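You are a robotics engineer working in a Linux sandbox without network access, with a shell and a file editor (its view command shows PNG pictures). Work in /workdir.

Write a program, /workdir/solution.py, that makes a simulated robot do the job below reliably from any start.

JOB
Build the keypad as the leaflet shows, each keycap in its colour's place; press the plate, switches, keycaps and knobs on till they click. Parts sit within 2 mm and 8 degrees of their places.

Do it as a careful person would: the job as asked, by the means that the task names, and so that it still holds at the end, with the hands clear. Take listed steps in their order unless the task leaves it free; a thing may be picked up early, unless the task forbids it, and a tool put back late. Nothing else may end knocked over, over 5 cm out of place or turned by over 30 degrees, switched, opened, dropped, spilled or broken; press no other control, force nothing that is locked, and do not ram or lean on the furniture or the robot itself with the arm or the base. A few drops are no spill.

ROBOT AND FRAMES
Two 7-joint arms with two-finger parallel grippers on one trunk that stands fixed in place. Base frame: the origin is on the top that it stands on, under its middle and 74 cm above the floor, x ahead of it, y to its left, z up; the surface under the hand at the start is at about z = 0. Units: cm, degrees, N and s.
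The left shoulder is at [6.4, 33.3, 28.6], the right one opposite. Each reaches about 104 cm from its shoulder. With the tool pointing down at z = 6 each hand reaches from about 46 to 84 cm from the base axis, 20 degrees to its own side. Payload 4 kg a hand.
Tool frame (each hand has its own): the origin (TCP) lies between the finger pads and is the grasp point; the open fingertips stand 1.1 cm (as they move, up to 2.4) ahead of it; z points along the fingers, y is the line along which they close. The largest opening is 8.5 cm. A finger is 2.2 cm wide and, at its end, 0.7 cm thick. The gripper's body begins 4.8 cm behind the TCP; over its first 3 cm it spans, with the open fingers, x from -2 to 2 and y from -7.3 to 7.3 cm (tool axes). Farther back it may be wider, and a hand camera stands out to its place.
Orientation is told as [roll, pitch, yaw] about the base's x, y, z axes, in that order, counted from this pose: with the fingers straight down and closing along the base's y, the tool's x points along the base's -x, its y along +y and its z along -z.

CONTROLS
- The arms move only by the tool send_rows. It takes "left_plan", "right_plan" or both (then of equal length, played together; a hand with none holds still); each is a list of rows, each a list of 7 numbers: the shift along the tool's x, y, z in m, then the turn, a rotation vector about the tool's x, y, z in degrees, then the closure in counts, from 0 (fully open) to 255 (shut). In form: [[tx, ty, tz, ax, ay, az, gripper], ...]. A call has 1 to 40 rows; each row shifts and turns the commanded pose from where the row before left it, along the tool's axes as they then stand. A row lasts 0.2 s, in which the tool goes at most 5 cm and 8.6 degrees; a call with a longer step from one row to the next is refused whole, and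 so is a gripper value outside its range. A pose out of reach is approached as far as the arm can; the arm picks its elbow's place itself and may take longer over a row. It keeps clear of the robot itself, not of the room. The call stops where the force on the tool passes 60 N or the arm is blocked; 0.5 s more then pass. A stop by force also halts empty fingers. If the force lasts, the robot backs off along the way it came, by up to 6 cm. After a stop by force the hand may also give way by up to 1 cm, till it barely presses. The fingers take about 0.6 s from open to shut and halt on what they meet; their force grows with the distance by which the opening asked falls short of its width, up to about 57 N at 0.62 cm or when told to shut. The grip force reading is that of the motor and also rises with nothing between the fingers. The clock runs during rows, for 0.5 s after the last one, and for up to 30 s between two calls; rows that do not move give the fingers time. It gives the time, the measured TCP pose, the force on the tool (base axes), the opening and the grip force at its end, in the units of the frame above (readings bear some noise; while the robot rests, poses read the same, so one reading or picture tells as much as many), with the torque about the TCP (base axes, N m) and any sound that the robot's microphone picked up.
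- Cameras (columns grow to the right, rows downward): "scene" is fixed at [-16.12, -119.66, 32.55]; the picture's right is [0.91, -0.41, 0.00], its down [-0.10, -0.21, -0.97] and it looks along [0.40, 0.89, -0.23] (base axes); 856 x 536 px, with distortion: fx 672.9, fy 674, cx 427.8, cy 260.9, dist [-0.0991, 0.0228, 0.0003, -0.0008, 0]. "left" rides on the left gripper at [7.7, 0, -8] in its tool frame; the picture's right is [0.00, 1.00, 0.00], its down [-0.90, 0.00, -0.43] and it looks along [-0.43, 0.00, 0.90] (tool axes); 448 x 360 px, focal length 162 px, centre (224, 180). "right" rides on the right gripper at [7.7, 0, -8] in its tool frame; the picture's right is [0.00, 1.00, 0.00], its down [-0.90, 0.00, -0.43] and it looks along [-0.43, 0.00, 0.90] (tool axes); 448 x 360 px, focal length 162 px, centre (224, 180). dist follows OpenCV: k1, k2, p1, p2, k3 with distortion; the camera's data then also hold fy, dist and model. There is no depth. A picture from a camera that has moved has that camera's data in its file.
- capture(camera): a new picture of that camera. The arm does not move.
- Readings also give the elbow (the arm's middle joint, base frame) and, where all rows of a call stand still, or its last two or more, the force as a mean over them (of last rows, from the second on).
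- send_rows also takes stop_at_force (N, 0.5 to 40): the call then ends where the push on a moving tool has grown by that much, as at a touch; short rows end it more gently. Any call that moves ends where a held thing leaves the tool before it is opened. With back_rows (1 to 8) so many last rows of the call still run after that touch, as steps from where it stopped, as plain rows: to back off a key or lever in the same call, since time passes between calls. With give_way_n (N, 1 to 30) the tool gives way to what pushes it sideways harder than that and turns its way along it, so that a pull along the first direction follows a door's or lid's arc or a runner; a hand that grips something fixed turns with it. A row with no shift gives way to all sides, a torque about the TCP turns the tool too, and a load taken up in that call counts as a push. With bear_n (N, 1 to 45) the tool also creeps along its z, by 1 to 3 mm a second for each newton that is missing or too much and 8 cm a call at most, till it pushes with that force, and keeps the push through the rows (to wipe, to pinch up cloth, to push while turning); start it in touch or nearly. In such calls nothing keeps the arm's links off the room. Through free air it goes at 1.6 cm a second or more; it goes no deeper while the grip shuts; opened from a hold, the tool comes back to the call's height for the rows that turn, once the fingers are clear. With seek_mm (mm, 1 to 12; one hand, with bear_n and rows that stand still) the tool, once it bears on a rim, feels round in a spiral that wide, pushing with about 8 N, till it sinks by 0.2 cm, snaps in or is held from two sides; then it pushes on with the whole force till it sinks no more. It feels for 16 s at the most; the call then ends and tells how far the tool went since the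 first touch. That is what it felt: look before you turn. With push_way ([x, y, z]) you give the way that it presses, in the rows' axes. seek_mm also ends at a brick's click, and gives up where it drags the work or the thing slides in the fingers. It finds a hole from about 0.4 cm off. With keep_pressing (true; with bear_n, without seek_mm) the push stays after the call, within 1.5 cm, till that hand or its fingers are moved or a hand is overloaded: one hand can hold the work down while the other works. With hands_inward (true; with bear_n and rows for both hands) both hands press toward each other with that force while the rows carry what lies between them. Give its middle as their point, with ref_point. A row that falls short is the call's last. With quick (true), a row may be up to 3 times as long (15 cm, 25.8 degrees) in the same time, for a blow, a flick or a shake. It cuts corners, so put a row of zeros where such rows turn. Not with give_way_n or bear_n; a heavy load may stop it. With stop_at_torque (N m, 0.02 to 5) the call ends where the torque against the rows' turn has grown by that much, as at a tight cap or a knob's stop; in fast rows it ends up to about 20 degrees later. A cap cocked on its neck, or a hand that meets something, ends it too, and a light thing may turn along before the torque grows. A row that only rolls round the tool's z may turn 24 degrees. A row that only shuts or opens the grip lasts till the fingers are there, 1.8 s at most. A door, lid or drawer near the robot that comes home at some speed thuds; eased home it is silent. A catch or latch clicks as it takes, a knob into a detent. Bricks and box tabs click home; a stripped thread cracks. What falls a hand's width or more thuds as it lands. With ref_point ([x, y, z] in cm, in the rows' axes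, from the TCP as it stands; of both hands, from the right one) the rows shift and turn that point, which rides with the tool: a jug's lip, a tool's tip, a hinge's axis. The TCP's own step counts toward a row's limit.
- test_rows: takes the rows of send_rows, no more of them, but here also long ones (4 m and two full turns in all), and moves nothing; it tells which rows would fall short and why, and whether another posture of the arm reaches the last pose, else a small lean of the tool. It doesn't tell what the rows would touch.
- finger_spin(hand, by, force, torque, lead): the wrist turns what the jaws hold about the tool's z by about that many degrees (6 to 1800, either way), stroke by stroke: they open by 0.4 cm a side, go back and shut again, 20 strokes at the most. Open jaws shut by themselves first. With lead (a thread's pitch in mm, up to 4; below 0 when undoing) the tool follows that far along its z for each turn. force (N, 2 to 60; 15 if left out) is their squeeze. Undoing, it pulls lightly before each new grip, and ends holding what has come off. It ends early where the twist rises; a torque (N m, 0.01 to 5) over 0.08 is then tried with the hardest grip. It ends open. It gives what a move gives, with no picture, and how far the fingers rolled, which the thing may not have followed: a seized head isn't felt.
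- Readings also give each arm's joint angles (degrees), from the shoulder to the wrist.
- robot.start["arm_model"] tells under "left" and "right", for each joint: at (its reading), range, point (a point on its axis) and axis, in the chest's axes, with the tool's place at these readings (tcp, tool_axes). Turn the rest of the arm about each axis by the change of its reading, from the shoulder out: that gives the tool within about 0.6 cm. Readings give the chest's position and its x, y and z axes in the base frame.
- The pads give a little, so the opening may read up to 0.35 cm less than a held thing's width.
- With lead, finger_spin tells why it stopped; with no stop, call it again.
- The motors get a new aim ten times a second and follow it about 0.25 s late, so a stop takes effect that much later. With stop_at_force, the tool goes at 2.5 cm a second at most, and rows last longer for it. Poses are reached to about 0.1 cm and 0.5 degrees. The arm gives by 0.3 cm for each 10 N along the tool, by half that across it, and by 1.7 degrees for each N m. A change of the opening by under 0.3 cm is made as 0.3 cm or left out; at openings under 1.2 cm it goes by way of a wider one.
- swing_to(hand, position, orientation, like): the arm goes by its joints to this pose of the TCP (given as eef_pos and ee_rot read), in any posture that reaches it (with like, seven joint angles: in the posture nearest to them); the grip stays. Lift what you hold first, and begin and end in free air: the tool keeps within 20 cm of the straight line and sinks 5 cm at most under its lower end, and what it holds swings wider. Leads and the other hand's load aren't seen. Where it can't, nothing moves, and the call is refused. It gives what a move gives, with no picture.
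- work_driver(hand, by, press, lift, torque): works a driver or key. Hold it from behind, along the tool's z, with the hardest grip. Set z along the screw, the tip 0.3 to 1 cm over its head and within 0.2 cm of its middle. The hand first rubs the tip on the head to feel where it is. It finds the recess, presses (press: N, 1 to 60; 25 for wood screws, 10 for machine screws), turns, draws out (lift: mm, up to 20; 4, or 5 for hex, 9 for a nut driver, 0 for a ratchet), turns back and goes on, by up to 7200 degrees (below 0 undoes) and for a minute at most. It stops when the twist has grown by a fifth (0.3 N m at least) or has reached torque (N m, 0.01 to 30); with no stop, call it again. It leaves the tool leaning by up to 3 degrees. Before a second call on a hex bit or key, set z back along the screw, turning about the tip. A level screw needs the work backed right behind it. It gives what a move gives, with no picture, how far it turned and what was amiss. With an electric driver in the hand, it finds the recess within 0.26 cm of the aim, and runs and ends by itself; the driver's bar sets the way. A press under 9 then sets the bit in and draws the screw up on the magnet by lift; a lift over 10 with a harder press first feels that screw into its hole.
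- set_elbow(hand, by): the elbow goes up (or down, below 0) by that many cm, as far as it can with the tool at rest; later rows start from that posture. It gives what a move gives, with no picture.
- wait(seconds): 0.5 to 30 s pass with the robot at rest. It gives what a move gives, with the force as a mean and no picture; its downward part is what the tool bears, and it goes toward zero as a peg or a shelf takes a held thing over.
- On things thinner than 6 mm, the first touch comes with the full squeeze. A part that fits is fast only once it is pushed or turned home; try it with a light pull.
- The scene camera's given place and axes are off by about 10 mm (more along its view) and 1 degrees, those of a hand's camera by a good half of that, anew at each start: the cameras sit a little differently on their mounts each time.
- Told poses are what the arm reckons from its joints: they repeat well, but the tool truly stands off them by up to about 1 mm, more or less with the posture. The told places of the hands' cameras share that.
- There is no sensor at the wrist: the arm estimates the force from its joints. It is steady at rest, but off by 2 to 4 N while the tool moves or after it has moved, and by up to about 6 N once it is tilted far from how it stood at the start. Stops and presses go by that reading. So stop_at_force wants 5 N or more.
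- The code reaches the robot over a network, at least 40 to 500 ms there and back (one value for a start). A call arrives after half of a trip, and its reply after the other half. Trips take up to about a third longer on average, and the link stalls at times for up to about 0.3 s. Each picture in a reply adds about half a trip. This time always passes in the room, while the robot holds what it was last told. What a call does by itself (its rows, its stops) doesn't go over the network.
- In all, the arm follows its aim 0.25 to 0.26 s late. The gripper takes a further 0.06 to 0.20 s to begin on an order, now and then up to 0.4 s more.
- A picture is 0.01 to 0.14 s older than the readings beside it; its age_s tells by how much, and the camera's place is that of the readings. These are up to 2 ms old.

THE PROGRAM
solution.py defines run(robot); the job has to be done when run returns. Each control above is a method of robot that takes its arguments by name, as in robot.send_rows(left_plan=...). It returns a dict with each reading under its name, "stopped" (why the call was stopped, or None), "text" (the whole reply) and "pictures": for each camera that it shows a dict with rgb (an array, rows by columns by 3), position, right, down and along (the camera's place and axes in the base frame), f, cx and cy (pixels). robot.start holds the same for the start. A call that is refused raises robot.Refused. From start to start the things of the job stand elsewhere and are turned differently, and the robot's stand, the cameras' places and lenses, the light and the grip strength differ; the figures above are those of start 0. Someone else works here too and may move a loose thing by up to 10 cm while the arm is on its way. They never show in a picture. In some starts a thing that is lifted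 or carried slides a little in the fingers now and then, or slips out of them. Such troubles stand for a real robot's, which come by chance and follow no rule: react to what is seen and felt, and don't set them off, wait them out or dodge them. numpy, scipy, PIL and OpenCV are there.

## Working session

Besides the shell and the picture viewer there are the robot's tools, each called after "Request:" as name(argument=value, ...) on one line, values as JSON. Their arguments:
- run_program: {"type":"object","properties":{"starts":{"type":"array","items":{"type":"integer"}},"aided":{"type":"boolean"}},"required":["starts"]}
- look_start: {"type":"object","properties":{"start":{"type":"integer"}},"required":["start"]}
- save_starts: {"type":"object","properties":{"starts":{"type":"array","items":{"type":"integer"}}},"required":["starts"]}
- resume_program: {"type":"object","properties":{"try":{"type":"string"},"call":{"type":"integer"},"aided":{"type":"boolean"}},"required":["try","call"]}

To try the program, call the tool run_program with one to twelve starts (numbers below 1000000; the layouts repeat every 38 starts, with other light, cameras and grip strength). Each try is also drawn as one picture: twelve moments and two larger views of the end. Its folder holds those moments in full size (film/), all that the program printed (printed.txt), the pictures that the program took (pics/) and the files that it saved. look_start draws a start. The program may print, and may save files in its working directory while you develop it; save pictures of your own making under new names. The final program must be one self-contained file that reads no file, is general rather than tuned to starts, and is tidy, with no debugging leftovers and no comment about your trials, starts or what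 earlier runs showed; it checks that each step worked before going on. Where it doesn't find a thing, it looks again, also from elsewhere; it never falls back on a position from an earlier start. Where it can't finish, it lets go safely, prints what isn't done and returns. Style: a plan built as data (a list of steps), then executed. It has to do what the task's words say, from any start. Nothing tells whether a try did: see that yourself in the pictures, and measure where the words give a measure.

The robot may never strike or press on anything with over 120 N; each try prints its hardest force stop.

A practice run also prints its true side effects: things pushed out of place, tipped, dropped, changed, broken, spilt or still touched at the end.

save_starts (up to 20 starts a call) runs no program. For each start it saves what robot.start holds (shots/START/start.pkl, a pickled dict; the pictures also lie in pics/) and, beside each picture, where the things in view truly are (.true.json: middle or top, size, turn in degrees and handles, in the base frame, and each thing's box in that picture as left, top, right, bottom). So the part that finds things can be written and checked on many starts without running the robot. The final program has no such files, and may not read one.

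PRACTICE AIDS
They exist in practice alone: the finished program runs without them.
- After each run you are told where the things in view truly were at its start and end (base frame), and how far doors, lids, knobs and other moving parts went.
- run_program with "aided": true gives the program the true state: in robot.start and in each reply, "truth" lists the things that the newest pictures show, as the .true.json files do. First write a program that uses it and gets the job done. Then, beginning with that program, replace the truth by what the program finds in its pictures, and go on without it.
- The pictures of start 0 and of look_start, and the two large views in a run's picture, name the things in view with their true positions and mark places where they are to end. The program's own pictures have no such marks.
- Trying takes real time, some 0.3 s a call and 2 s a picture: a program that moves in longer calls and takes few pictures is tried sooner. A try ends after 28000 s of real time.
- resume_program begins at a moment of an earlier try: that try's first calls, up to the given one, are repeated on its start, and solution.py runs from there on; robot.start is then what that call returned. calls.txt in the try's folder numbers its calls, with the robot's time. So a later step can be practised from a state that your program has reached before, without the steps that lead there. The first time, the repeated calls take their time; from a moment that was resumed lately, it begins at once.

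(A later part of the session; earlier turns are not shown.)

```bash
cd /workdir && cat src/00_head.py src/10_geom.py src/20_arm.py
```

```text
"""Builds the keypad of the leaflet with two arms and their hand cameras.

Lengths are in cm, angles in degrees, poses are 4 x 4 matrices in the base frame.
"""
import contextlib
import functools
import itertools
from dataclasses import dataclass, field

import cv2
import numpy as np
from scipy import ndimage
from scipy.spatial.transform import Rotation


class Trouble(Exception):
    """A step can't be done the way it was begun."""


class Refusal(Trouble):
    """A move can't be made; nothing has moved."""


# ---------------------------------------------------------------- geometry

X, Y, Z = np.eye(3)
DOWN = np.diag([-1.0, 1.0, -1.0])       # the tool's axes with the fingers straight down


def unit(v):
    v = np.asarray(v, float)
    return v / np.linalg.norm(v, axis=-1, keepdims=True)


def spin(vector):
    """The rotation matrix of a rotation vector in radians."""
    return cv2.Rodrigues(np.asarray(vector, float).reshape(3, 1))[0]


def turn(axis, degrees):
    return spin(unit(axis) * np.radians(degrees))


def rotvec(R):
    return Rotation.from_matrix(R).as_rotvec()


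def degrees_of(cosine):
    return np.degrees(np.arccos(np.clip(cosine, -1, 1)))


def angle(a, b):
    return degrees_of(unit(a) @ unit(b))


def pose(position=(0, 0, 0), R=np.eye(3)):
    T = np.eye(4)
    T[:3, :3], T[:3, 3] = R, position
    return T


def inverse(T):
    return pose(-T[:3, :3].T @ T[:3, 3], T[:3, :3].T)


def apply(T, points):
    return np.asarray(points, float) @ T[:3, :3].T + T[:3, 3]


def shifted(T, by):
    return pose(T[:3, 3] + by, T[:3, :3])


def nudged(T, step):
    """T shifted by step[:3] and turned about its origin by step[3:] (radians), in the outer frame."""
    return pose(T[:3, 3] + step[:3], spin(step[3:]) @ T[:3, :3])


def difference(A, B):
    """The step that nudges B into A."""
    return np.r_[A[:3, 3] - B[:3, 3], rotvec(A[:3, :3] @ B[:3, :3].T)]


def apart(A, B):
    """Distance and angle between two poses."""
    step = difference(A, B)
    return np.linalg.norm(step[:3]), np.degrees(np.linalg.norm(step[3:]))


def heading(v):
    return np.degrees(np.arctan2(v[1], v[0]))


def corners(low, high):
    return np.array(list(itertools.product(*zip(low, high))), float)


class Box:
    """An obstacle between two corners that are given in a frame; a radius rounds its upright edges."""

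    def __init__(self, frame, low, high, radius=0.0):
        self.pose, self.half = frame @ pose(np.add(low, high) / 2), np.abs(np.subtract(high, low)) / 2
        self.radius, self.corners = radius, apply(frame, corners(low, high))

    def distance(self, points):
        d = np.abs((points - self.pose[:3, 3]) @ self.pose[:3, :3]) - self.half
        a, b, up = d[:, 0] + self.radius, d[:, 1] + self.radius, d[:, 2]
        side = np.hypot(np.maximum(a, 0), np.maximum(b, 0)) + np.minimum(np.maximum(a, b), 0) - self.radius
        return np.hypot(np.maximum(side, 0), np.maximum(up, 0)) + np.minimum(np.maximum(side, up), 0)

    def entry(self, eye, rays):
        """How far along each ray from eye the box begins; infinite where the ray misses it."""
        eye, rays = (eye - self.pose[:3, 3]) @ self.pose[:3, :3], rays @ self.pose[:3, :3] + 1e-9
        ends = np.stack([(-self.half - eye) / rays, (self.half - eye) / rays])
        enter, leave = ends.min(0).max(-1), ends.max(0).min(-1)
        return np.where((enter < leave) & (leave > 0), enter, np.inf)


def rod(a, b, radius):
    along = unit(b - a)
    side = unit(np.cross(along, X if abs(along[0]) < 0.9 else Y))
    frame = pose(a, np.c_[side, np.cross(along, side), along])
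    return Box(frame, (-radius, -radius, -radius / 2), (radius, radius, np.linalg.norm(b - a) + radius / 2), radius)


def skin(low, high, spacing):
    """Points on the faces of a box."""
    ticks = [np.linspace(a, b, int(np.ceil((b - a) / spacing)) + 1) for a, b in zip(low, high)]
    points = np.stack(np.meshgrid(*ticks), -1).reshape(-1, 3)
    return points[(np.isclose(points, low) | np.isclose(points, high)).any(1)]


class Room:
    """A set of obstacles."""

    def __init__(self, things):
        self.things = list(things)
        self.low = np.array([thing.corners.min(0) for thing in self.things]).reshape(-1, 3)
        self.high = np.array([thing.corners.max(0) for thing in self.things]).reshape(-1, 3)

    def distance(self, points, far=2.0):
        """How far each point lies from the nearest obstacle, up to far."""
        flat = points.reshape(-1, 3)
        gaps = np.full(len(flat), far)
        if len(flat):
            near = (flat.min(0) - self.high < far).all(1) & (self.low - flat.max(0) < far).all(1)
            for i in np.flatnonzero(near):
                gaps = np.minimum(gaps, self.things[i].distance(flat))
        return gaps.reshape(points.shape[:-1])

    def gap(self, points, far=2.0):
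        return self.distance(points, far).min(initial=far)

    def hides(self, eye, points, slack):
        """Which points lie more than slack behind an obstacle, as seen from eye."""
        hidden = np.zeros(len(points), bool)
        if len(points):
            ends = np.vstack([points, eye])
            rays, lengths = unit(points - eye), np.linalg.norm(points - eye, axis=1)
            for i in np.flatnonzero((ends.min(0) < self.high).all(1) & (self.low < ends.max(0)).all(1)):
                hidden |= self.things[i].entry(eye, rays) < lengths - slack
        return hidden


# ---------------------------------------------------------------- the arms

def tip_reach(opening):
    """How far the fingertips stand ahead of the TCP: the fingers swing on 5.7 cm links."""
    return 2.45 - 5.715 + np.sqrt(5.715 ** 2 - (opening / 2 - 0.485) ** 2)


def mirrored(points):
    return np.vstack([points, points * (1, -1, 1)])


def thickness(depth):
    """How thick a finger is, so far back from its tip."""
    return 0.75 + 0.35 * depth


@functools.lru_cache(None)
def finger_points(opening):
    """Points on both finger pads, in the tool frame."""
    x, across, depth = skin((-1.1, 0, 0), (1.1, 1, 3.2), 0.4).T
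    return mirrored(np.c_[x, opening / 2 + across * thickness(depth), tip_reach(opening) - depth])


@functools.lru_cache(None)
def palm_points(opening):
    """Points on the gripper behind the pads, its fittings and the hand's camera, in the tool frame."""
    tip, inner = tip_reach(opening), opening / 2
    pivot, joint = np.array([0, 3.06, -8.3]), np.array([0, inner + 2.52, tip - 5.1])
    knuckle = pivot + 3.18 * turn(X, -56.2) @ unit(joint - pivot)
    bars = [np.linspace(a, b, 7)[:, None] + skin((-1.4, -0.45, -0.45), (1.4, 0.45, 0.45), 1.4)
            for a, b in ((pivot, knuckle), (knuckle, joint), (joint, np.array([0, inner + 1.4, tip - 3.6])))]
    links = np.vstack([*np.vstack(bars), skin((-2.0, inner, -8.0), (2.0, inner + 1.4, tip - 3.8), 1.0)])
    return np.vstack([mirrored(links), skin((-3.8, -4.2, -14.2), (3.8, 4.2, -8.0), 2.1),
                      skin((-5.5, -2.0, -11.0), (-3.8, 2.0, -8.0), 1.4),
                      skin((3.8, -5.0, -17.0), (7.6, 5.0, -14.2), 1.7),
                      skin((6.6, -1.4, -10.6), (9.8, 1.4, -7.3), 1.1)])


def facing(yaw, lean=0.0, side=0.0):
    """The tool's axes with its camera toward the heading yaw, and the wrist leaning away from the camera."""
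    return turn(Z, yaw + 180) @ turn(Y, lean) @ turn(X, side) @ DOWN


NOTHING = np.empty((0, 3))
EYE = np.array([7.7, 0.0, -8.0])        # the hand's camera in the tool frame
SIGHTS = np.array([turn(Y, -ahead) @ turn(X, aside) @ Z for ahead, aside in (    # clear of the open fingers
    (48, 0), (28, 0), (10, 0), (-8, 0), (-6, 32), (-6, -32), (16, 30), (16, -30))])
STANCES = np.array([facing(yaw, lean, side) for yaw in range(0, 360, 15)
                    for lean in (-25, -12, 0, 12, 25) for side in (-15, 0, 15)])


class Chain:
    """The kinematics of one arm; joint angles are in radians."""

    MARGIN = np.radians([8, 8, 8, 2.0, 20, 8, 10])
    SPAN = (25.3, 72.6)         # how near to and how far from the shoulder the wrist works

    def __init__(self, model, chest):
        self.at = np.radians(model["at"])
        self.low, self.high = np.radians(model["range"]).T
        self.limits = self.low + self.MARGIN, self.high - self.MARGIN
        self.points = np.array(model["point"]) + chest
        self.axes = unit(model["axis"])
        self.tool = pose(np.array(model["tcp"]) + chest,
                         Rotation.from_matrix(np.array(model["tool_axes"]).T).as_matrix())
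        self.shoulder = np.r_[self.points[0, :2], self.points[1, 2]]
        self.upper = np.linalg.norm(self.points[3] - self.points[1])
        self.fore = np.linalg.norm(self.points[5] - self.points[3])
        self.hand = np.linalg.norm(self.tool[:3, 3] - self.points[5])
        _, _, axes = self.forward(np.zeros(7))
        self.sense = np.sign(axes.sum(1))       # each joint's way round, with the arm upright

    def forward(self, q):
        """The tool's pose, and a point and the direction of each joint's axis."""
        R, t = np.eye(3), np.zeros(3)
        points, axes = np.empty((7, 3)), np.empty((7, 3))
        for i, (point, axis) in enumerate(zip(self.points, self.axes)):
            points[i], axes[i] = R @ point + t, R @ axis
            R = R @ spin(axis * (q[i] - self.at[i]))
            t = points[i] - R @ point
        return pose(t, R) @ self.tool, points, axes

    def step(self, q, T, free=np.ones(7)):
        """The smallest change of the free joints toward a pose, and the error before it."""
        now, points, axes = self.forward(q)
        J = np.vstack([np.cross(axes, now[:3, 3] - points).T / 100, axes.T]) * free
        error = difference(T, now) * (0.01, 0.01, 0.01, 1, 1, 1)
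        return q + J.T @ np.linalg.solve(J @ J.T + 1e-6 * np.eye(6), error), np.linalg.norm(error)

    def comfortable(self, q):
        """Clear of the joints' ends, and of a straight elbow or wrist."""
        inside = np.all(q > self.limits[0]) and np.all(q < self.limits[1])
        return inside and q[3] > np.radians(16) and q[5] > np.radians(11)

    def solve(self, T):
        """A comfortable posture for a pose, or None. Where the hand's roll runs out, the elbow swings aside."""
        q = self.posture(T, 0)
        if q is not None and abs(q[6]) > self.limits[1][6]:
            others = [self.posture(T, swivel) for swivel in (16, -16)]
            q = min(others, key=lambda q: np.inf if q is None else abs(q[6]))
        return q if q is not None and self.comfortable(q) else None

    def posture(self, T, swivel):
        """The elbow-up posture for a pose, with the upper arm rolled by swivel, or None."""
        reach = T[:3, 3] - self.hand * T[:3, 2] - self.shoulder
        span = np.linalg.norm(reach)
        bend = (span ** 2 - self.upper ** 2 - self.fore ** 2) / (2 * self.upper * self.fore)
        if not np.cos(self.high[3]) < bend < 0.98:
            return None
        bend, roll = np.arccos(bend), np.radians(swivel)
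        out, side = self.fore * np.sin(bend) * np.array([np.cos(roll), np.sin(roll)])
        level = np.linalg.norm(reach[:2])
        if abs(side) >= level:
            return None
        pan = np.arctan2(reach[1], reach[0]) - np.arcsin(side / level)
        lift = (np.arctan2(np.sqrt(level ** 2 - side ** 2), reach[2])
                - np.arctan2(out, self.upper + self.fore * np.cos(bend)))
        W = (spin(Z * pan) @ spin(Y * lift) @ spin(Z * roll) @ spin(Y * bend)).T @ T[:3, :3] @ turn(Z, 180)
        q = self.sense * [pan, lift, roll, bend, np.arctan2(W[1, 2], W[0, 2]),
                          np.arccos(np.clip(W[2, 2], -1, 1)), np.arctan2(W[2, 1], -W[2, 0])]
        for _ in range(8):
            q, error = self.step(q, T, np.array([1, 1, 0, 1, 1, 1, 1]))
            if error < 2e-4:
                return q
        return None

    def span(self, T):
        return np.linalg.norm(T[:3, 3] - self.hand * T[:3, 2] - self.shoulder)

    def within(self, T):
        """T, drawn in or out where it would take the wrist out of its reach."""
        reach = T[:3, 3] - self.hand * T[:3, 2] - self.shoulder
        level = np.sqrt(max(np.clip(np.linalg.norm(reach), *self.SPAN) ** 2 - reach[2] ** 2, 1.0))
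        return shifted(T, unit(reach * (1, 1, 0)) * (level - np.linalg.norm(reach[:2])))

    def raised(self, T, height):
        return T if T[2, 3] >= height else self.within(shifted(T, Z * (height - T[2, 3])))

    def follow(self, q, poses):
        """The postures in which the arm runs through poses, or None where it can't."""
        postures = []
        for T in poses:
            for _ in range(3):
                q, error = self.step(q, T)
            if error > 1e-3 or np.any(q < self.low + 0.01) or np.any(q > self.high - 0.01) or q[5] < np.radians(7):
                return None
            postures.append(q)
        return postures

    def approach(self, *poses):
        """A posture in the first of poses, from which the arm can go on straight through the others if any can."""
        q = self.solve(poses[-1])
        back = [T for A, B in zip(poses[::-1], poses[-2::-1]) for T in between(A, B, 1.0)]
        way = None if q is None else self.follow(q, back)
        return way[-1] if way else self.solve(poses[0])

    def sweep(self, start, end):
        """The postures on the way by the joints from one to another, and the tool's poses in them."""
        postures = np.linspace(start, end, int(np.abs(end - start).max() / np.radians(2.5)) + 2)
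        return postures, [self.forward(q)[0] for q in postures]

    def links(self, q):
        """The shoulder, elbow, wrist and flange."""
        _, points, _ = self.forward(q)
        return self.shoulder, points[3], points[5], points[6]


def between(A, B, step, degrees=7.5):
    """Poses on the straight way from A (left out) to B."""
    distance, turned = apart(A, B)
    count = max(1, int(np.ceil(max(distance / step, turned / degrees))))
    return [nudged(A, difference(B, A) * (i + 1) / count) for i in range(count)]


class Hand:
    """One arm with its gripper and camera."""

    LINK = 5.0          # the radius of the arm's links
    BERTH = 0.8         # how much wider the robot takes its own body to be
    WIDE = 8.5          # the largest opening

    def __init__(self, robot, name, park):
        self.robot, self.name, self.park = robot, name, park
        self.chain = Chain(robot.start["arm_model"][name], np.array(robot.start["chest position"]))
        self.clicks = 0                 # how many parts it has heard snap home, less those that popped off
        self.read(robot.start)
        self.aim = self.pose            # the commanded pose
        self.counts = 0
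        self.load = NOTHING             # points on what it holds, in the tool frame
        self.mount = np.eye(4)          # the camera's true pose in the frame of its told one
        self.calibrated = False
        self.chance = np.random.default_rng(0)

    def read(self, reply):
        def get(key):
            return np.array(reply[f"{self.name}_{key}"], float)
        self.pose = pose(get("eef_pos"), Rotation.from_euler("xyz", get("ee_rot"), True).as_matrix() @ DOWN)
        self.q = np.radians(get("joint angles"))
        self.force, self.opening = get("wrist_force"), float(get("width"))

    def call(self, control, **arguments):
        try:
            reply = control(**arguments)
        except self.robot.Refused as refusal:
            raise Refusal(str(refusal)) from refusal
        sounds = " ".join(line for line in reply["text"].splitlines() if line.startswith("heard"))
        self.clicks += sounds.count("snap") + sounds.count("click") - sounds.count("pop")
        return reply

    def picture(self):
        return self.call(self.robot.capture, camera=self.name)["pictures"][self.name]

    def body(self, parked=False):
        """The arm as obstacles for the other one."""
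        T, q = (self.park, self.chain.solve(self.park)) if parked else (self.pose, self.q)
        joints = self.chain.links(q)
        return [Box(T, (-6.5, -8.3, -17), (11, 8.3, 3.5))] + [
            rod(a, b, self.LINK + self.BERTH) for a, b in zip(joints, joints[1:])]

    def bulk_gap(self, T, q, room, opening):
        """The least gap between the room and the arm without its finger pads."""
        shoulder, elbow, wrist, flange = self.chain.links(q)
        arm = np.vstack([np.linspace(shoulder, elbow, 9)[4:], np.linspace(elbow, wrist, 10),
                         np.linspace(wrist, flange, 7)])
        return min(room.gap(apply(T, palm_points(round(opening, 1)))), room.gap(arm, self.LINK + 2) - self.LINK)

    def gap(self, T, q, room, opening=None):
        """The least gap between the room and the arm with its load."""
        opening = self.opening if opening is None else opening
        tips = np.vstack([finger_points(round(opening, 1)), self.load])
        return min(room.gap(apply(T, tips)), self.bulk_gap(T, q, room, opening))

    def miss(self, T):
        """How far the fingertips or the load stand from where T would have them."""
        points = np.vstack([Z * tip_reach(self.opening), self.load])
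        return np.linalg.norm(apply(self.pose, points) - apply(T, points), axis=1).max()

    def move(self, control, aim, **arguments):
        """Makes a call that takes the commanded pose to aim; tells why it stopped, if it did."""
        reply = self.call(control, **arguments)
        self.read(reply)
        stopped = reply["stopped"] or (f"the {self.name} arm falls short" if "out of reach" in reply["text"] else None)
        self.aim = self.pose if stopped else aim
        if stopped and "left the tool" in stopped:
            raise Trouble("it slips out of the fingers")
        return stopped

    def send(self, poses, **options):
        """Runs one row for each pose; tells why it stopped, if it did."""
        for first in range(0, len(poses), 40):
            some = poses[first:first + 40]
            steps = [inverse(A) @ B for A, B in zip([self.aim] + some, some)]
            rows = [[*np.r_[T[:3, 3] / 100, np.degrees(rotvec(T[:3, :3]))].tolist(), self.counts] for T in steps]
            stopped = self.move(self.robot.send_rows, some[-1], **{f"{self.name}_plan": rows}, **options)
            if stopped:
                return stopped
        return None

    def land(self, stopped):
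        """Ends a move through free air. The arm lands a little at random, so its aim is learnt by halves."""
        if stopped:
            raise Trouble(stopped)
        distance, turned = apart(self.pose, self.aim)
        share = 1.0 if distance > 0.2 or turned > 0.8 else 0.5
        self.aim = nudged(self.aim, share * difference(self.pose, self.aim))

    def run(self, poses):
        self.land(self.send(poses + poses[-1:]))

    def swing(self, q):
        """Goes to a posture by the joints; in halves where that is too much for one call."""
        _, way = self.chain.sweep(self.q, q)
        places = np.array([T[:3, 3] for T in way])
        bow = np.linalg.norm(places - np.linspace(places[0], places[-1], len(way)), axis=1).max()
        if bow < 15 and places[:, 2].min() > places[(0, -1), 2].min() - 3.5:
            orientation = Rotation.from_matrix(way[-1][:3, :3] @ DOWN).as_euler("xyz", True)
            with contextlib.suppress(Refusal):
                self.land(self.move(self.robot.swing_to, way[-1], hand=self.name, position=places[-1].tolist(),
                                    orientation=orientation.tolist(), like=np.degrees(q).tolist()))
                return
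        if np.abs(q - self.q).max() < np.radians(40):
            self.line(way[-1], 3.0)
            return
        half = (self.q + q) / 2
        self.swing(half)
        if np.abs(self.q - half).max() > np.radians(30):
            raise Trouble(f"the {self.name} arm takes another posture")
        self.swing(q)

    def line(self, T, step=2.0):
        self.run(between(self.aim, T, step))

    def reach(self, T, tolerance, step=1.0):
        """Goes straight to T, and lands again until it stands within the tolerance."""
        self.line(T, step)
        for _ in range(4):
            if self.miss(T) < tolerance:
                break
            self.run([shifted(T, 0.3 * Z), T])
        if self.miss(T) > tolerance + 0.2:
            raise Trouble(f"the {self.name} hand falls short of its aim")

    def feel(self, T, force, step):
        """Goes straight toward T until it touches something. Tells whether it did."""
        return self.send(between(self.aim, T, step) + [T], stop_at_force=force) is not None

    def bear(self, force, **options):
        """Pushes straight down with a force."""
        return self.send([self.aim] * 6, bear_n=force, push_way=(-self.aim[2, :3]).tolist(), **options)

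    def ease(self):
        """Ends a push by stages, so as not to pull: it has taken the commanded pose deeper than the tool."""
        for _ in range(5):
            if self.force[2] < 5:
                break
            self.bear(float(min(max(self.force[2] / 3, 2), 20)))
        self.aim = self.pose

    def grip(self, opening):
        counts = int(np.clip(round(255 * (1 - opening / self.WIDE)), 0, 255))
        if counts != self.counts:
            self.counts = counts
            self.send([self.aim])

    @property
    def holds(self):
        """Whether something keeps the fingers wider than they are asked to be."""
        return self.opening > self.WIDE * (1 - self.counts / 255) + 0.07

    def pinch(self, width, least):
        """Shuts the fingers gently on a thing of that width at the most. Tells whether they hold it."""
        for opening in np.arange(width - 0.25, least - 0.3, -0.3):
            self.grip(opening)
            if self.holds:
                return self.opening < width + 0.5
        return False

    def clear(self, postures, way, room, need):
        return all(self.gap(way[i], postures[i], room) >= need for i in self.chance.permutation(len(way)))

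    def detour(self, starts, ends, room, need):
        """Postures that lead by the joints from one of starts to one of ends, or None. Two trees grow till they meet."""
        def free(a, b):
            return self.clear(*self.chain.sweep(a, b), room, need)

        def nearest(tree, q):
            return min(tree, key=lambda branch: np.linalg.norm(branch[-1] - q))

        trees = [[q] for q in starts], [[q] for q in ends]
        for k, scatter in enumerate(np.radians(np.linspace(5, 50, 500))):
            aim = starts[0] + (ends[0] - starts[0]) * self.chance.uniform() + self.chance.normal(0, scatter, 7)
            aim = np.clip(aim * (1, 1, 0.2, 1, 1, 1, 1), *self.chain.limits)
            branch = nearest(trees[k % 2], aim)
            via = branch[-1] + (aim - branch[-1]) * min(1, self.chance.uniform(0.3, 3) / np.abs(aim - branch[-1]).max())
            if free(branch[-1], via):
                trees[k % 2].append(branch + [via])
                out, back = (nearest(tree, via) for tree in trees)
                if free(out[-1], back[-1]):
                    stations = out + back[::-1]
                    for i in range(len(stations) - 2, 0, -1):
                        if free(stations[i - 1], stations[i + 1]):
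                            del stations[i]
                    return stations
        return None

    def route(self, room, goal, q_goal, margin=0.5):
        """A way to goal that is clear of the room, or None.

        It goes straight to a pose, on by the joints through some postures, and then straight to goal.
        """
        spare = self.gap(goal, q_goal, room)
        if spare < -0.3:
            return None
        need = min(margin, self.gap(self.aim, self.q, room) - 0.1, spare - 0.1)
        if np.abs(q_goal - self.q).max() < np.radians(50):
            way = between(self.aim, goal, 1.0, 4.0)
            postures = self.chain.follow(self.q, way)
            if postures and np.abs(postures[-1] - q_goal).max() < 0.25 and self.clear(postures, way, room, need):
                return self.aim, []
        ups, downs = [], []         # the poses over both ends, their postures, and the gap to keep from there on
        for height in (7.5, 9.0, 12.0, 16.0, 21.0, 27.0):
            for ends, T, q in ((ups, self.aim, self.q), (downs, goal, q_goal)):
                way = between(T, self.chain.raised(T, height), 1.5)
                postures = self.chain.follow(q, way)
                if postures and self.clear(postures, way, room, need):
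                    ends.append((way[-1], postures[-1], min(margin + 0.8, self.gap(way[-1], postures[-1], room)) - 0.1))
            if ups and downs:
                (top, up, gap), (_, down, other_gap) = ups[-1], downs[-1]
                if self.clear(*self.chain.sweep(up, down), room, min(gap, other_gap)):
                    return top, [down]
        ups, downs = ups or [(self.aim, self.q, need)], downs or [(goal, q_goal, need)]
        wanted = min(max(end[2] for end in ends) for ends in (ups, downs)) - 0.1
        stations = self.detour(*([q for _, q, gap in ends if gap > wanted] for ends in (ups, downs)), room, wanted)
        return stations and (next(top for top, up, _ in ups if up is stations[0]), stations[1:])

    def travel(self, room, goal, *onward):
        """Goes to goal, into a posture from which it can go on straight through the onward poses."""
        q_goal = self.chain.approach(goal, *onward)
        route = None if q_goal is None else self.route(room, goal, q_goal)
        if route is None:
            raise Refusal(f"the {self.name} hand finds no free way")
        top, stations = route
        if self.miss(top) > 0.3:
            self.line(top, 3.0)
        for q in stations:
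            self.swing(q)
        if self.miss(goal) > 0.3 or apart(self.pose, goal)[1] > 1:
            self.line(goal, 3.0)

    def viewpoints(self, target, distance, cost, room, blinds):
        """Rated poses clear of the room from which the camera sees target past the blinds, the best first.

        cost(ways, stances) rates the unit vectors from target to the camera, and the tool's axes.
        """
        stances = np.repeat(STANCES, len(SIGHTS), 0)
        ways = -np.einsum("nij,nj->ni", stances, np.tile(SIGHTS, (len(STANCES), 1)))
        turned = degrees_of((np.einsum("nij,ij->n", stances, self.aim[:3, :3]) - 1) / 2)
        ranges = np.array([1.0, 1.12, 1.25, 1.45, 1.7])[:, None]
        rating = cost(ways, stances) + 0.2 * turned + 0.35 * degrees_of(-stances[:, 2, 2]) + 40 * ranges
        eyes = target + distance * ranges[..., None] * ways
        spans = np.linalg.norm(eyes - stances @ (EYE + self.chain.hand * Z) - self.chain.shoulder, axis=-1)
        rating[(spans < self.chain.SPAN[0]) | (spans > self.chain.SPAN[1])] = np.inf
        order = np.argsort(rating, None)[:np.isfinite(rating).sum()]
        for first in range(0, min(len(order), 6000), 300):
            k, i = np.unravel_index(order[first:first + 300], rating.shape)
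            places = eyes[k, i] - stances[i] @ EYE
            axis = places[:, None] - np.array([-1, 6, 12, 22, 31])[:, None] * stances[i, None, :, 2]
            free = (room.distance(axis, 6) > (1.5, 3.5, 4.5, 5.5, 5.5)).all(1)
            sight = target + np.linspace(0.15, 1, 12)[:, None] * (eyes[k, i] - target)[:, None]
            for n in np.flatnonzero(free & (blinds.distance(sight) > 0.6).all(1)):
                T = pose(places[n], stances[i[n]])
                q = self.chain.solve(T)
                bent = q is not None and q[5] > np.radians(20)
                if bent and min(self.gap(T, q, room, opening) for opening in (self.WIDE, 2.0)) > 0.6:
                    yield rating[k[n], i[n]], T
```

```bash
cd /workdir && cat src/60_grasps.py
```

```text
# ---------------------------------------------------------------- how to take a part, and where to bring it

CLEARANCE = 0.1         # the least gap between a pad and anything else
LEANS = range(-175, 181, 5)


def plane_grid(xs, zs):
    return np.stack(np.meshgrid(xs, zs), -1).reshape(-1, 2)


def pad_axes(lean):
    """The tool's x and z in the x-z plane of a part, as columns."""
    return facing(0, lean)[::2, ::2]


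@dataclass(eq=False)
class Hold:
    """How the fingers take a kind of part. They close along the y of a frame that is the part's own, rolled."""
    width: float
    face: tuple             # the half length, bottom and top of the strip on each side on which a pad bears
    rolls: range
    home: float = 0.0       # its height over the case's underside, when it is fitted
    slack: float = 0.0      # how far over that the fingers may have to let it go
    caught: float = 0.0     # if it stops higher than that over its home, it has missed its seat
    rests: tuple = ()       # each tilt at which it lies still, with the tilts from which it falls to it

    @functools.lru_cache(None)
    def grips(self, lean):
        """Where the middle of the fingertips may stand (x, z) with the tool at a lean, and the cost of each place."""
        half, low, high = self.face
        long = half > 2
        face = plane_grid(np.linspace(-half, half, 217 if long else 17), np.linspace(low, high, 5))
        tips = plane_grid(np.arange(-7, 7.1, 0.5) if long else np.arange(-1.6, 1.61, 0.1), np.arange(-1.3, 1.31, 0.05))
        local = (face - tips[:, None]) @ pad_axes(lean)
        covered = ramp(np.abs(local[..., 0]), 1.1, 0.98) * ramp(local[..., 1], 0, -0.12)
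        share = covered.mean(1) * max(1, half / 1.1)
        off_centre = np.abs(covered @ face[:, 0] / (covered.sum(1) + 1e-9)) / half
        depth = -local[..., 1].min(1)
        good = share > 0.22
        return tips[good], (1.6 * (1 - np.sqrt(share)) + (1.5 if long else 0.5) * off_centre + 0.03 * depth)[good]

    def tool(self, lean, tips):
        """The tool's pose in the rolled frame."""
        R = facing(0, lean)
        return pose(np.array([tips[0], 0, tips[1]]) - R[:, 2] * tip_reach(self.width), R)


HOLDS = {
    CIRCUIT_BOARD: Hold(4.4, (10.7, 0.0, BOARD_HEIGHT), range(90, 360, 180), CASE_HEIGHT, 0.22, 0.42),
    PLATE: Hold(4.6, (10.8, 0.15, PLATE_HEIGHT), range(90, 360, 180), CASE_HEIGHT + BOARD_HEIGHT, 0.02, 0.32),
    SWITCH: Hold(1.54, (0.78, -0.095, -0.015), range(0, 360, 90), 1.975, 0.3, 0.7, (
        (31, (31, 20, 40)), (0, (0,)), (75, (75, 65, 82)), (110, (110, 100)), (136, (136,)))),
    KEYCAP: Hold(1.8, (0.88, -0.5, 0.3), range(0, 360, 90), 3.08, 0.0, 0.32, (
        (0, (0, 15, 30, 40)), (93, (93, 80, 100)), (113, (113,)), (180, (180,)))),
    KNOB: Hold(2.0, (0.3, -0.55, 0.55), range(0, 360, 15), 3.4, 0.0, 0.8, (
        (0, (0, 15, 28)), (90, (90, 78, 102)), (180, (180,))))}
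ANYHOW = Hold(0.9, (0.6, -1.1, -0.08), range(0, 360, 15))       # in a level frame at the top of a part, however it lies


class Section:
    """The room for the pads on both sides of a part, in the plane across their closing line."""

    STEP = 0.2
    DEPTHS = np.array([0, 0.6, 1.2, 2.1, 3.0])
    OUTLINE = np.vstack([plane_grid(np.linspace(-1.1, 1.1, 9), [0]),
                         plane_grid([-1.1, 0, 1.1], np.linspace(-0.3, -3, 10))])
    LAYERS = np.searchsorted(DEPTHS, -OUTLINE[:, 1] - 0.01)

    def __init__(self, frame, hold, opening, room):
        self.hold = hold
        self.low = -np.array([min(hold.face[0], 6) + 5.6, 5.0])
        xs, zs = (np.arange(low, -low + self.STEP, self.STEP) for low in self.low)
        backs = opening / 2 + thickness(self.DEPTHS)
        ys = np.r_[np.linspace(hold.width / 2, backs[0], 4, endpoint=False), backs]
        points = np.stack(np.meshgrid(xs, np.r_[ys, -ys], zs, indexing="ij"), -1)
        gaps = room.distance(apply(frame, points), 0.6).reshape(len(xs), 2, len(ys), len(zs)).min(1)
        self.gaps = np.minimum.accumulate(gaps, 1)[:, 4:].transpose(1, 2, 0).astype(np.float32, "C")

    @functools.lru_cache(256)
    def blocked(self, lean):
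        """For each of the hold's grips at a lean: infinite where the pads have no room, else 0."""
        tips, _ = self.hold.grips(lean)
        if not len(tips):
            return np.zeros(0)
        cells = (tips[:, None] + self.OUTLINE @ pad_axes(lean).T - self.low) / self.STEP
        gaps = [sample(layer, cells[:, self.LAYERS == k]).min(1) for k, layer in enumerate(self.gaps)]
        return np.where(np.min(gaps, 0) >= CLEARANCE, 0, np.inf)


def hover(T, opening, blankets, load=NOTHING):
    """T, lifted over the blankets; the pads keep to their planes."""
    up = unit(Z - T[2, 1] * T[:3, 1])
    points = apply(T, np.vstack([finger_points(round(opening, 1)), palm_points(round(opening, 1)), load]))
    lift = max(1.5, (Bench.LYING + 0.6 - points[:, 2].min()) / up[2])
    while lift < 15 and blankets.gap(points + lift * up) < 0.55:
        lift += 0.25
    return shifted(T, lift * up)


def standing(kind, tilt):
    """The pose of a part that is tipped about its y and touches the level plane through the origin."""
    R = turn(Y, tilt)
    return pose(-Z * (kind.points @ R[2]).min(), R)


@dataclass(eq=False)
class Goal:
    """Where the rolled frame may be let go: in the pose release on any of the sites. It then falls to the pose rest."""
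    sites: list
    release: np.ndarray
    rest: np.ndarray            # None in the keypad
    section: Section
    costs: dict                 # of each lean that it allows


@dataclass
class Move:
    """A way to take a part and to bring it somewhere."""
    hand: Hand
    hold: Hold
    width: float            # of the part between the fingers
    opening: float
    start: np.ndarray           # the part's pose, rolled to suit its goal
    grip: np.ndarray            # the tool's pose in the part's frame
    goal: np.ndarray
    rest: np.ndarray            # the pose in which it then lies; None in the keypad


class Planner:
    """Finds the moves that bring a loose part to its place in the keypad, by way of the bench where it has to."""

    # How much wider than a part the fingers open, the berth of loose things, and the reach to spare
    CARES = ((1.05, 0.3, 1.0), (0.6, 0.03, 0.4))

    def __init__(self, bench, hands, part, home):
        """hands are in the order of preference."""
        self.bench, self.hands, self.part, self.home, self.hold = bench, hands, part, home, HOLDS[part.kind]
        self.blankets = Room(bench.blankets())
        ground = bench.ground(CLEARANCE * (part.kind is CIRCUIT_BOARD))     # so thin that the fingers need all of it
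        self.rooms = {(hand, berth): Room(ground + bench.things(part, berth) + other.body(parked=True))
                      for hand, other in (hands, hands[::-1]) for _, berth, _ in self.CARES}
        self.budget = 30        # of poses on the bench from which to plan on

    def workable(self, hand, T, opening, berth, spare):
        """Whether a hand can come down to T and stand there, with some of its reach to spare."""
        room, opening = self.rooms[hand, berth], round(opening, 1)
        if not Chain.SPAN[0] + spare < hand.chain.span(T) < Chain.SPAN[1] - spare:
            return False
        if room.gap(apply(T, palm_points(opening)), 0.3) < 0.25:
            return False
        q = hand.chain.solve(T)
        if q is None or hand.bulk_gap(T, q, room, opening) < 0.25:
            return False
        way = between(T, hover(T, opening, self.blankets), 0.8)
        postures = hand.chain.follow(q, way) if hand.chain.span(way[-1]) < Chain.SPAN[1] - spare else None
        return postures is not None and hand.chain.solve(way[-1]) is not None and all(
            hand.bulk_gap(A, posture, room, opening) > 0.2 and room.gap(apply(A, finger_points(opening))) > CLEARANCE / 2
            for A, posture in zip(way, postures))

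    def seats(self):
        """The goals in the keypad. The camera is on the upper side, so that it looks down along the part."""
        hold, room = self.hold, self.rooms[self.hands[0], self.CARES[1][1]]
        if self.part.kind.long:
            costs = {lean: 0.025 * abs(lean) for lean in range(-10, 31, 5)}
        else:
            costs = {lean: 0.012 * abs(lean - 22) for lean in range(0, 41, 5)}
        sites = [self.home @ pose(R=turn(Z, roll)) for roll in (range(0, 360, 30) if self.part.kind is KNOB else (90, 270))]
        return [Goal([site], np.eye(4), None, Section(shifted(site, Z * (hold.slack + CLEARANCE)), hold,
                                                      hold.width + 0.8, room), costs) for site in sites]

    def sites(self):
        """Level frames on free spots of the kit's board; first those in which the hand leans along the board."""
        spots = sorted(self.bench.spots(self.part), key=lambda spot: np.linalg.norm(spot - self.part.place))
        return [pose(spot, self.bench.kit[:3, :3] @ turn(Z, yaw)) for yaws in (
            (90, 270), (60, 120, 240, 300), (0, 180, 30, 150, 210, 330)) for spot in spots for yaw in yaws]

    def stage(self, hold, release, rest, tilt, cost):
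        """A goal on the kit's board, with the rolled frame tipped by tilt."""
        slants = {lean: (lean - tilt + 180) % 360 - 180 for lean in LEANS}
        return Goal(self.sites, release, rest, Section(release, hold, 3.0, Room([self.bench.top])),
                    {lean: cost + 0.004 * abs(slant) for lean, slant in slants.items() if -40 <= slant <= 60})

    def stages(self):
        """The goals on the kit's board; the more upright the part comes to lie, the better."""
        kind, goals = self.part.kind, []
        for (rest, tilts), sign, drop in itertools.product(self.hold.rests, (1, -1), (0.0, 0.2, 0.4)):
            goals += [self.stage(self.hold, shifted(standing(kind, sign * tilt), drop * Z), standing(kind, sign * rest),
                                 sign * tilt, 1.5 * (rest > 40) + 1.5 * (rest > 100) + 1.2 * drop + 0.008 * abs(tilt - rest))
                      for tilt in tilts if sign > 0 or 0 < tilt < 180]
        return goals

    def ideas(self, T, goals, play, berth):
        """The grips on the part in pose T that leave the pads room there and at a goal, with their costs."""
        hold, kind = goals[0].section.hold, self.part.kind
        if hold is ANYHOW:
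            base = pose(np.r_[T[:2, 3], apply(T, kind.points)[:, 2].max()])
        else:
            base = T @ pose(R=turn(Z, heading(T[2, :2]) if kind is KNOB else 0))
        for roll in hold.rolls:
            frame = base @ pose(R=turn(Z, roll))
            if abs(frame[2, 1]) > 0.75:
                continue
            inner = inverse(frame) @ T if hold is ANYHOW or kind.long else np.eye(4)    # the part in the frame
            opening = play + (2 * np.abs(apply(inner, kind.points)[:, 1]).max() if hold is ANYHOW else hold.width)
            section = Section(frame, hold, opening, self.rooms[self.hands[0], berth])
            ends = [goal for goal in goals if not kind.long or goal.sites[0][:3, 0] @ frame[:3, 0] > 0]
            for lean in LEANS:
                slant = angle(frame[:3, :3] @ facing(0, lean)[:, 2], -Z)
                for goal in [goal for goal in ends if lean in goal.costs] if slant < 64 else ():
                    tips, costs = hold.grips(lean)
                    costs = costs + section.blocked(lean) + goal.section.blocked(lean)
                    if np.isfinite(costs).any():
                        grip = hold.tool(lean, tips[costs.argmin()])
                        failed = sum(np.all(np.less(apart(frame @ grip, old), (3, 20))) for old in self.part.failures)
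                        cost = costs.min() + goal.costs[lean] + 0.004 * slant + 0.6 * failed + 0.3 * opening
                        if failed < 2:
                            yield cost, opening, frame, inner, grip, goal

    def moves(self, T, goals):
        """The workable moves from pose T, the best first."""
        for play, berth, spare in self.CARES:
            rated, takes, tried = [], {}, set()
            for (cost, *idea, grip, goal), hand in itertools.product(self.ideas(T, goals, play, berth), self.hands):
                if goal.rest is None:
                    cost += 0.04 * max(hand.chain.span(goal.sites[0] @ grip) - 66, 0)
                rated.append((cost + 0.1 * self.hands.index(hand), hand, *idea, grip, goal))
            for _, hand, opening, frame, inner, grip, goal in sorted(rated, key=lambda idea: idea[0]):
                key = (hand, *np.round(frame @ grip, 1).ravel())
                if key not in takes:
                    takes[key] = self.workable(hand, frame @ grip, opening, berth, spare)
                for site in goal.sites if takes[key] else ():
                    end, rest = site @ goal.release, None if goal.rest is None else site @ goal.rest @ inner
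                    key = (hand, rest is None or round(rest[2, 2], 1), *np.round(site[:3, 3]),
                           *np.round((end @ grip)[:3, :3], 1).ravel())
                    if key not in tried and self.workable(hand, end @ grip, opening - play + 0.8, berth, 1.0):
                        yield Move(hand, goal.section.hold, opening - play, opening, frame @ inner,
                                   inverse(inner) @ grip, end @ inner, rest)
                    tried.add(key)

    def fingertip_pose(self, hand, point):
        """A pose in which the lower edge of a hand's shut fingertips stands on a point of the keypad, or None."""
        options = []
        for yaw, lean in itertools.product((90, 270, 60, 120, 240, 300), (*range(10, 46, 5), *range(-45, -9, 5))):
            R = self.home[:3, :3] @ facing(yaw, lean)
            T = pose(point - R @ (-0.85 * np.sign(lean), 0, tip_reach(0)), R)
            options.append((abs(lean) + 0.3 * apart(T, hand.aim)[1] + 20 * bool(yaw % 90)
                            + 2 * max(hand.chain.span(T) - 66, 0), T))
        return next((T for _, T in sorted(options, key=lambda option: option[0])
                     if self.workable(hand, shifted(T, 0.3 * Z), 0.0, self.CARES[0][1], 0.5)), None)

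    def shove(self):
        """How shut fingertips push the part out into the open: the hand, its first pose and its shift; or None."""
        place, points = self.part.place, apply(self.part.pose, self.part.kind.points)
        walls = Room(self.bench.things(self.part) + (self.bench.board if place[2] < BOARD[1][2] + 0.3 else []))
        room, options = self.rooms[self.hands[0], self.CARES[1][1]], []
        top, track = points[:, 2].max(), np.linspace(0, 3, 7)[:, None]
        for yaw in range(0, 360, 15):
            way = turn(Z, yaw) @ X
            free = walls.distance(place + track * way, 3.0)
            if free.min() < min(free[0], 1.0) - 0.1 or free[-1] < 1.3:
                continue
            for roll, lean, side, depth, aside in itertools.product(
                    range(0, 360, 90), (0, -22, 22), (0, -15, 15), (0.9, 0.6, 0.35), (0, -0.6, 0.6)):
                R = facing(yaw + roll, lean, side)
                tips = (finger_points(0) - Z * tip_reach(0)) @ R.T
                start = np.r_[place[:2], top - depth - tips[:, 2].min()] + aside * np.cross(Z, way)
                front = (tips[tips[:, 2] + start[2] < top] @ way).max()
                start += (((points - place) @ way).min() - front - 0.25) * way
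                if room.gap(start + tips + track[:, None] * way) > CLEARANCE:
                    cost = 0.02 * (abs(lean) + abs(side)) + abs(aside) - 2 * depth - free[-1]
                    options.append((cost, pose(start - R[:, 2] * tip_reach(0), R), track[-1] * way))
        for (_, T, shift), hand in itertools.product(sorted(options, key=lambda option: option[0]), self.hands):
            if all(self.workable(hand, shifted(T, k * shift), 0.0, self.CARES[1][1], 0.5) for k in (0, 1, 0.5)):
                return hand, T, shift
        return None

    def direct(self, T):
        return next(self.moves(T, self.seats), None)

    def detours(self, T):
        """The moves onto the kit's board: by the part's faces, else however the fingers can get at it."""
        yield from self.moves(T, self.stages)
        level = pose(Z * (np.ptp(apply(T, self.part.kind.points)[:, 2]) + 0.1))
        yield from self.moves(T, [self.stage(ANYHOW, level, shifted(level, -0.1 * Z), 0, 0)])

    def first_move(self, T, depth=3):
        """The first move of a whole way from pose T into the keypad, or None."""
        move, hopeless = self.direct(T), []
        if move or not depth or self.part.kind.long:
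            return move
        for move in self.detours(T):
            if any(np.all(np.less(apart(move.rest, other), (1, 10))) for other in hopeless):
                continue
            self.budget -= 1
            if self.first_move(move.rest, 0 if move.rest[2, 2] > 0.7 else depth - 1):
                return move
            hopeless.append(move.rest)
            if self.budget <= 0:
                break
        return None
```

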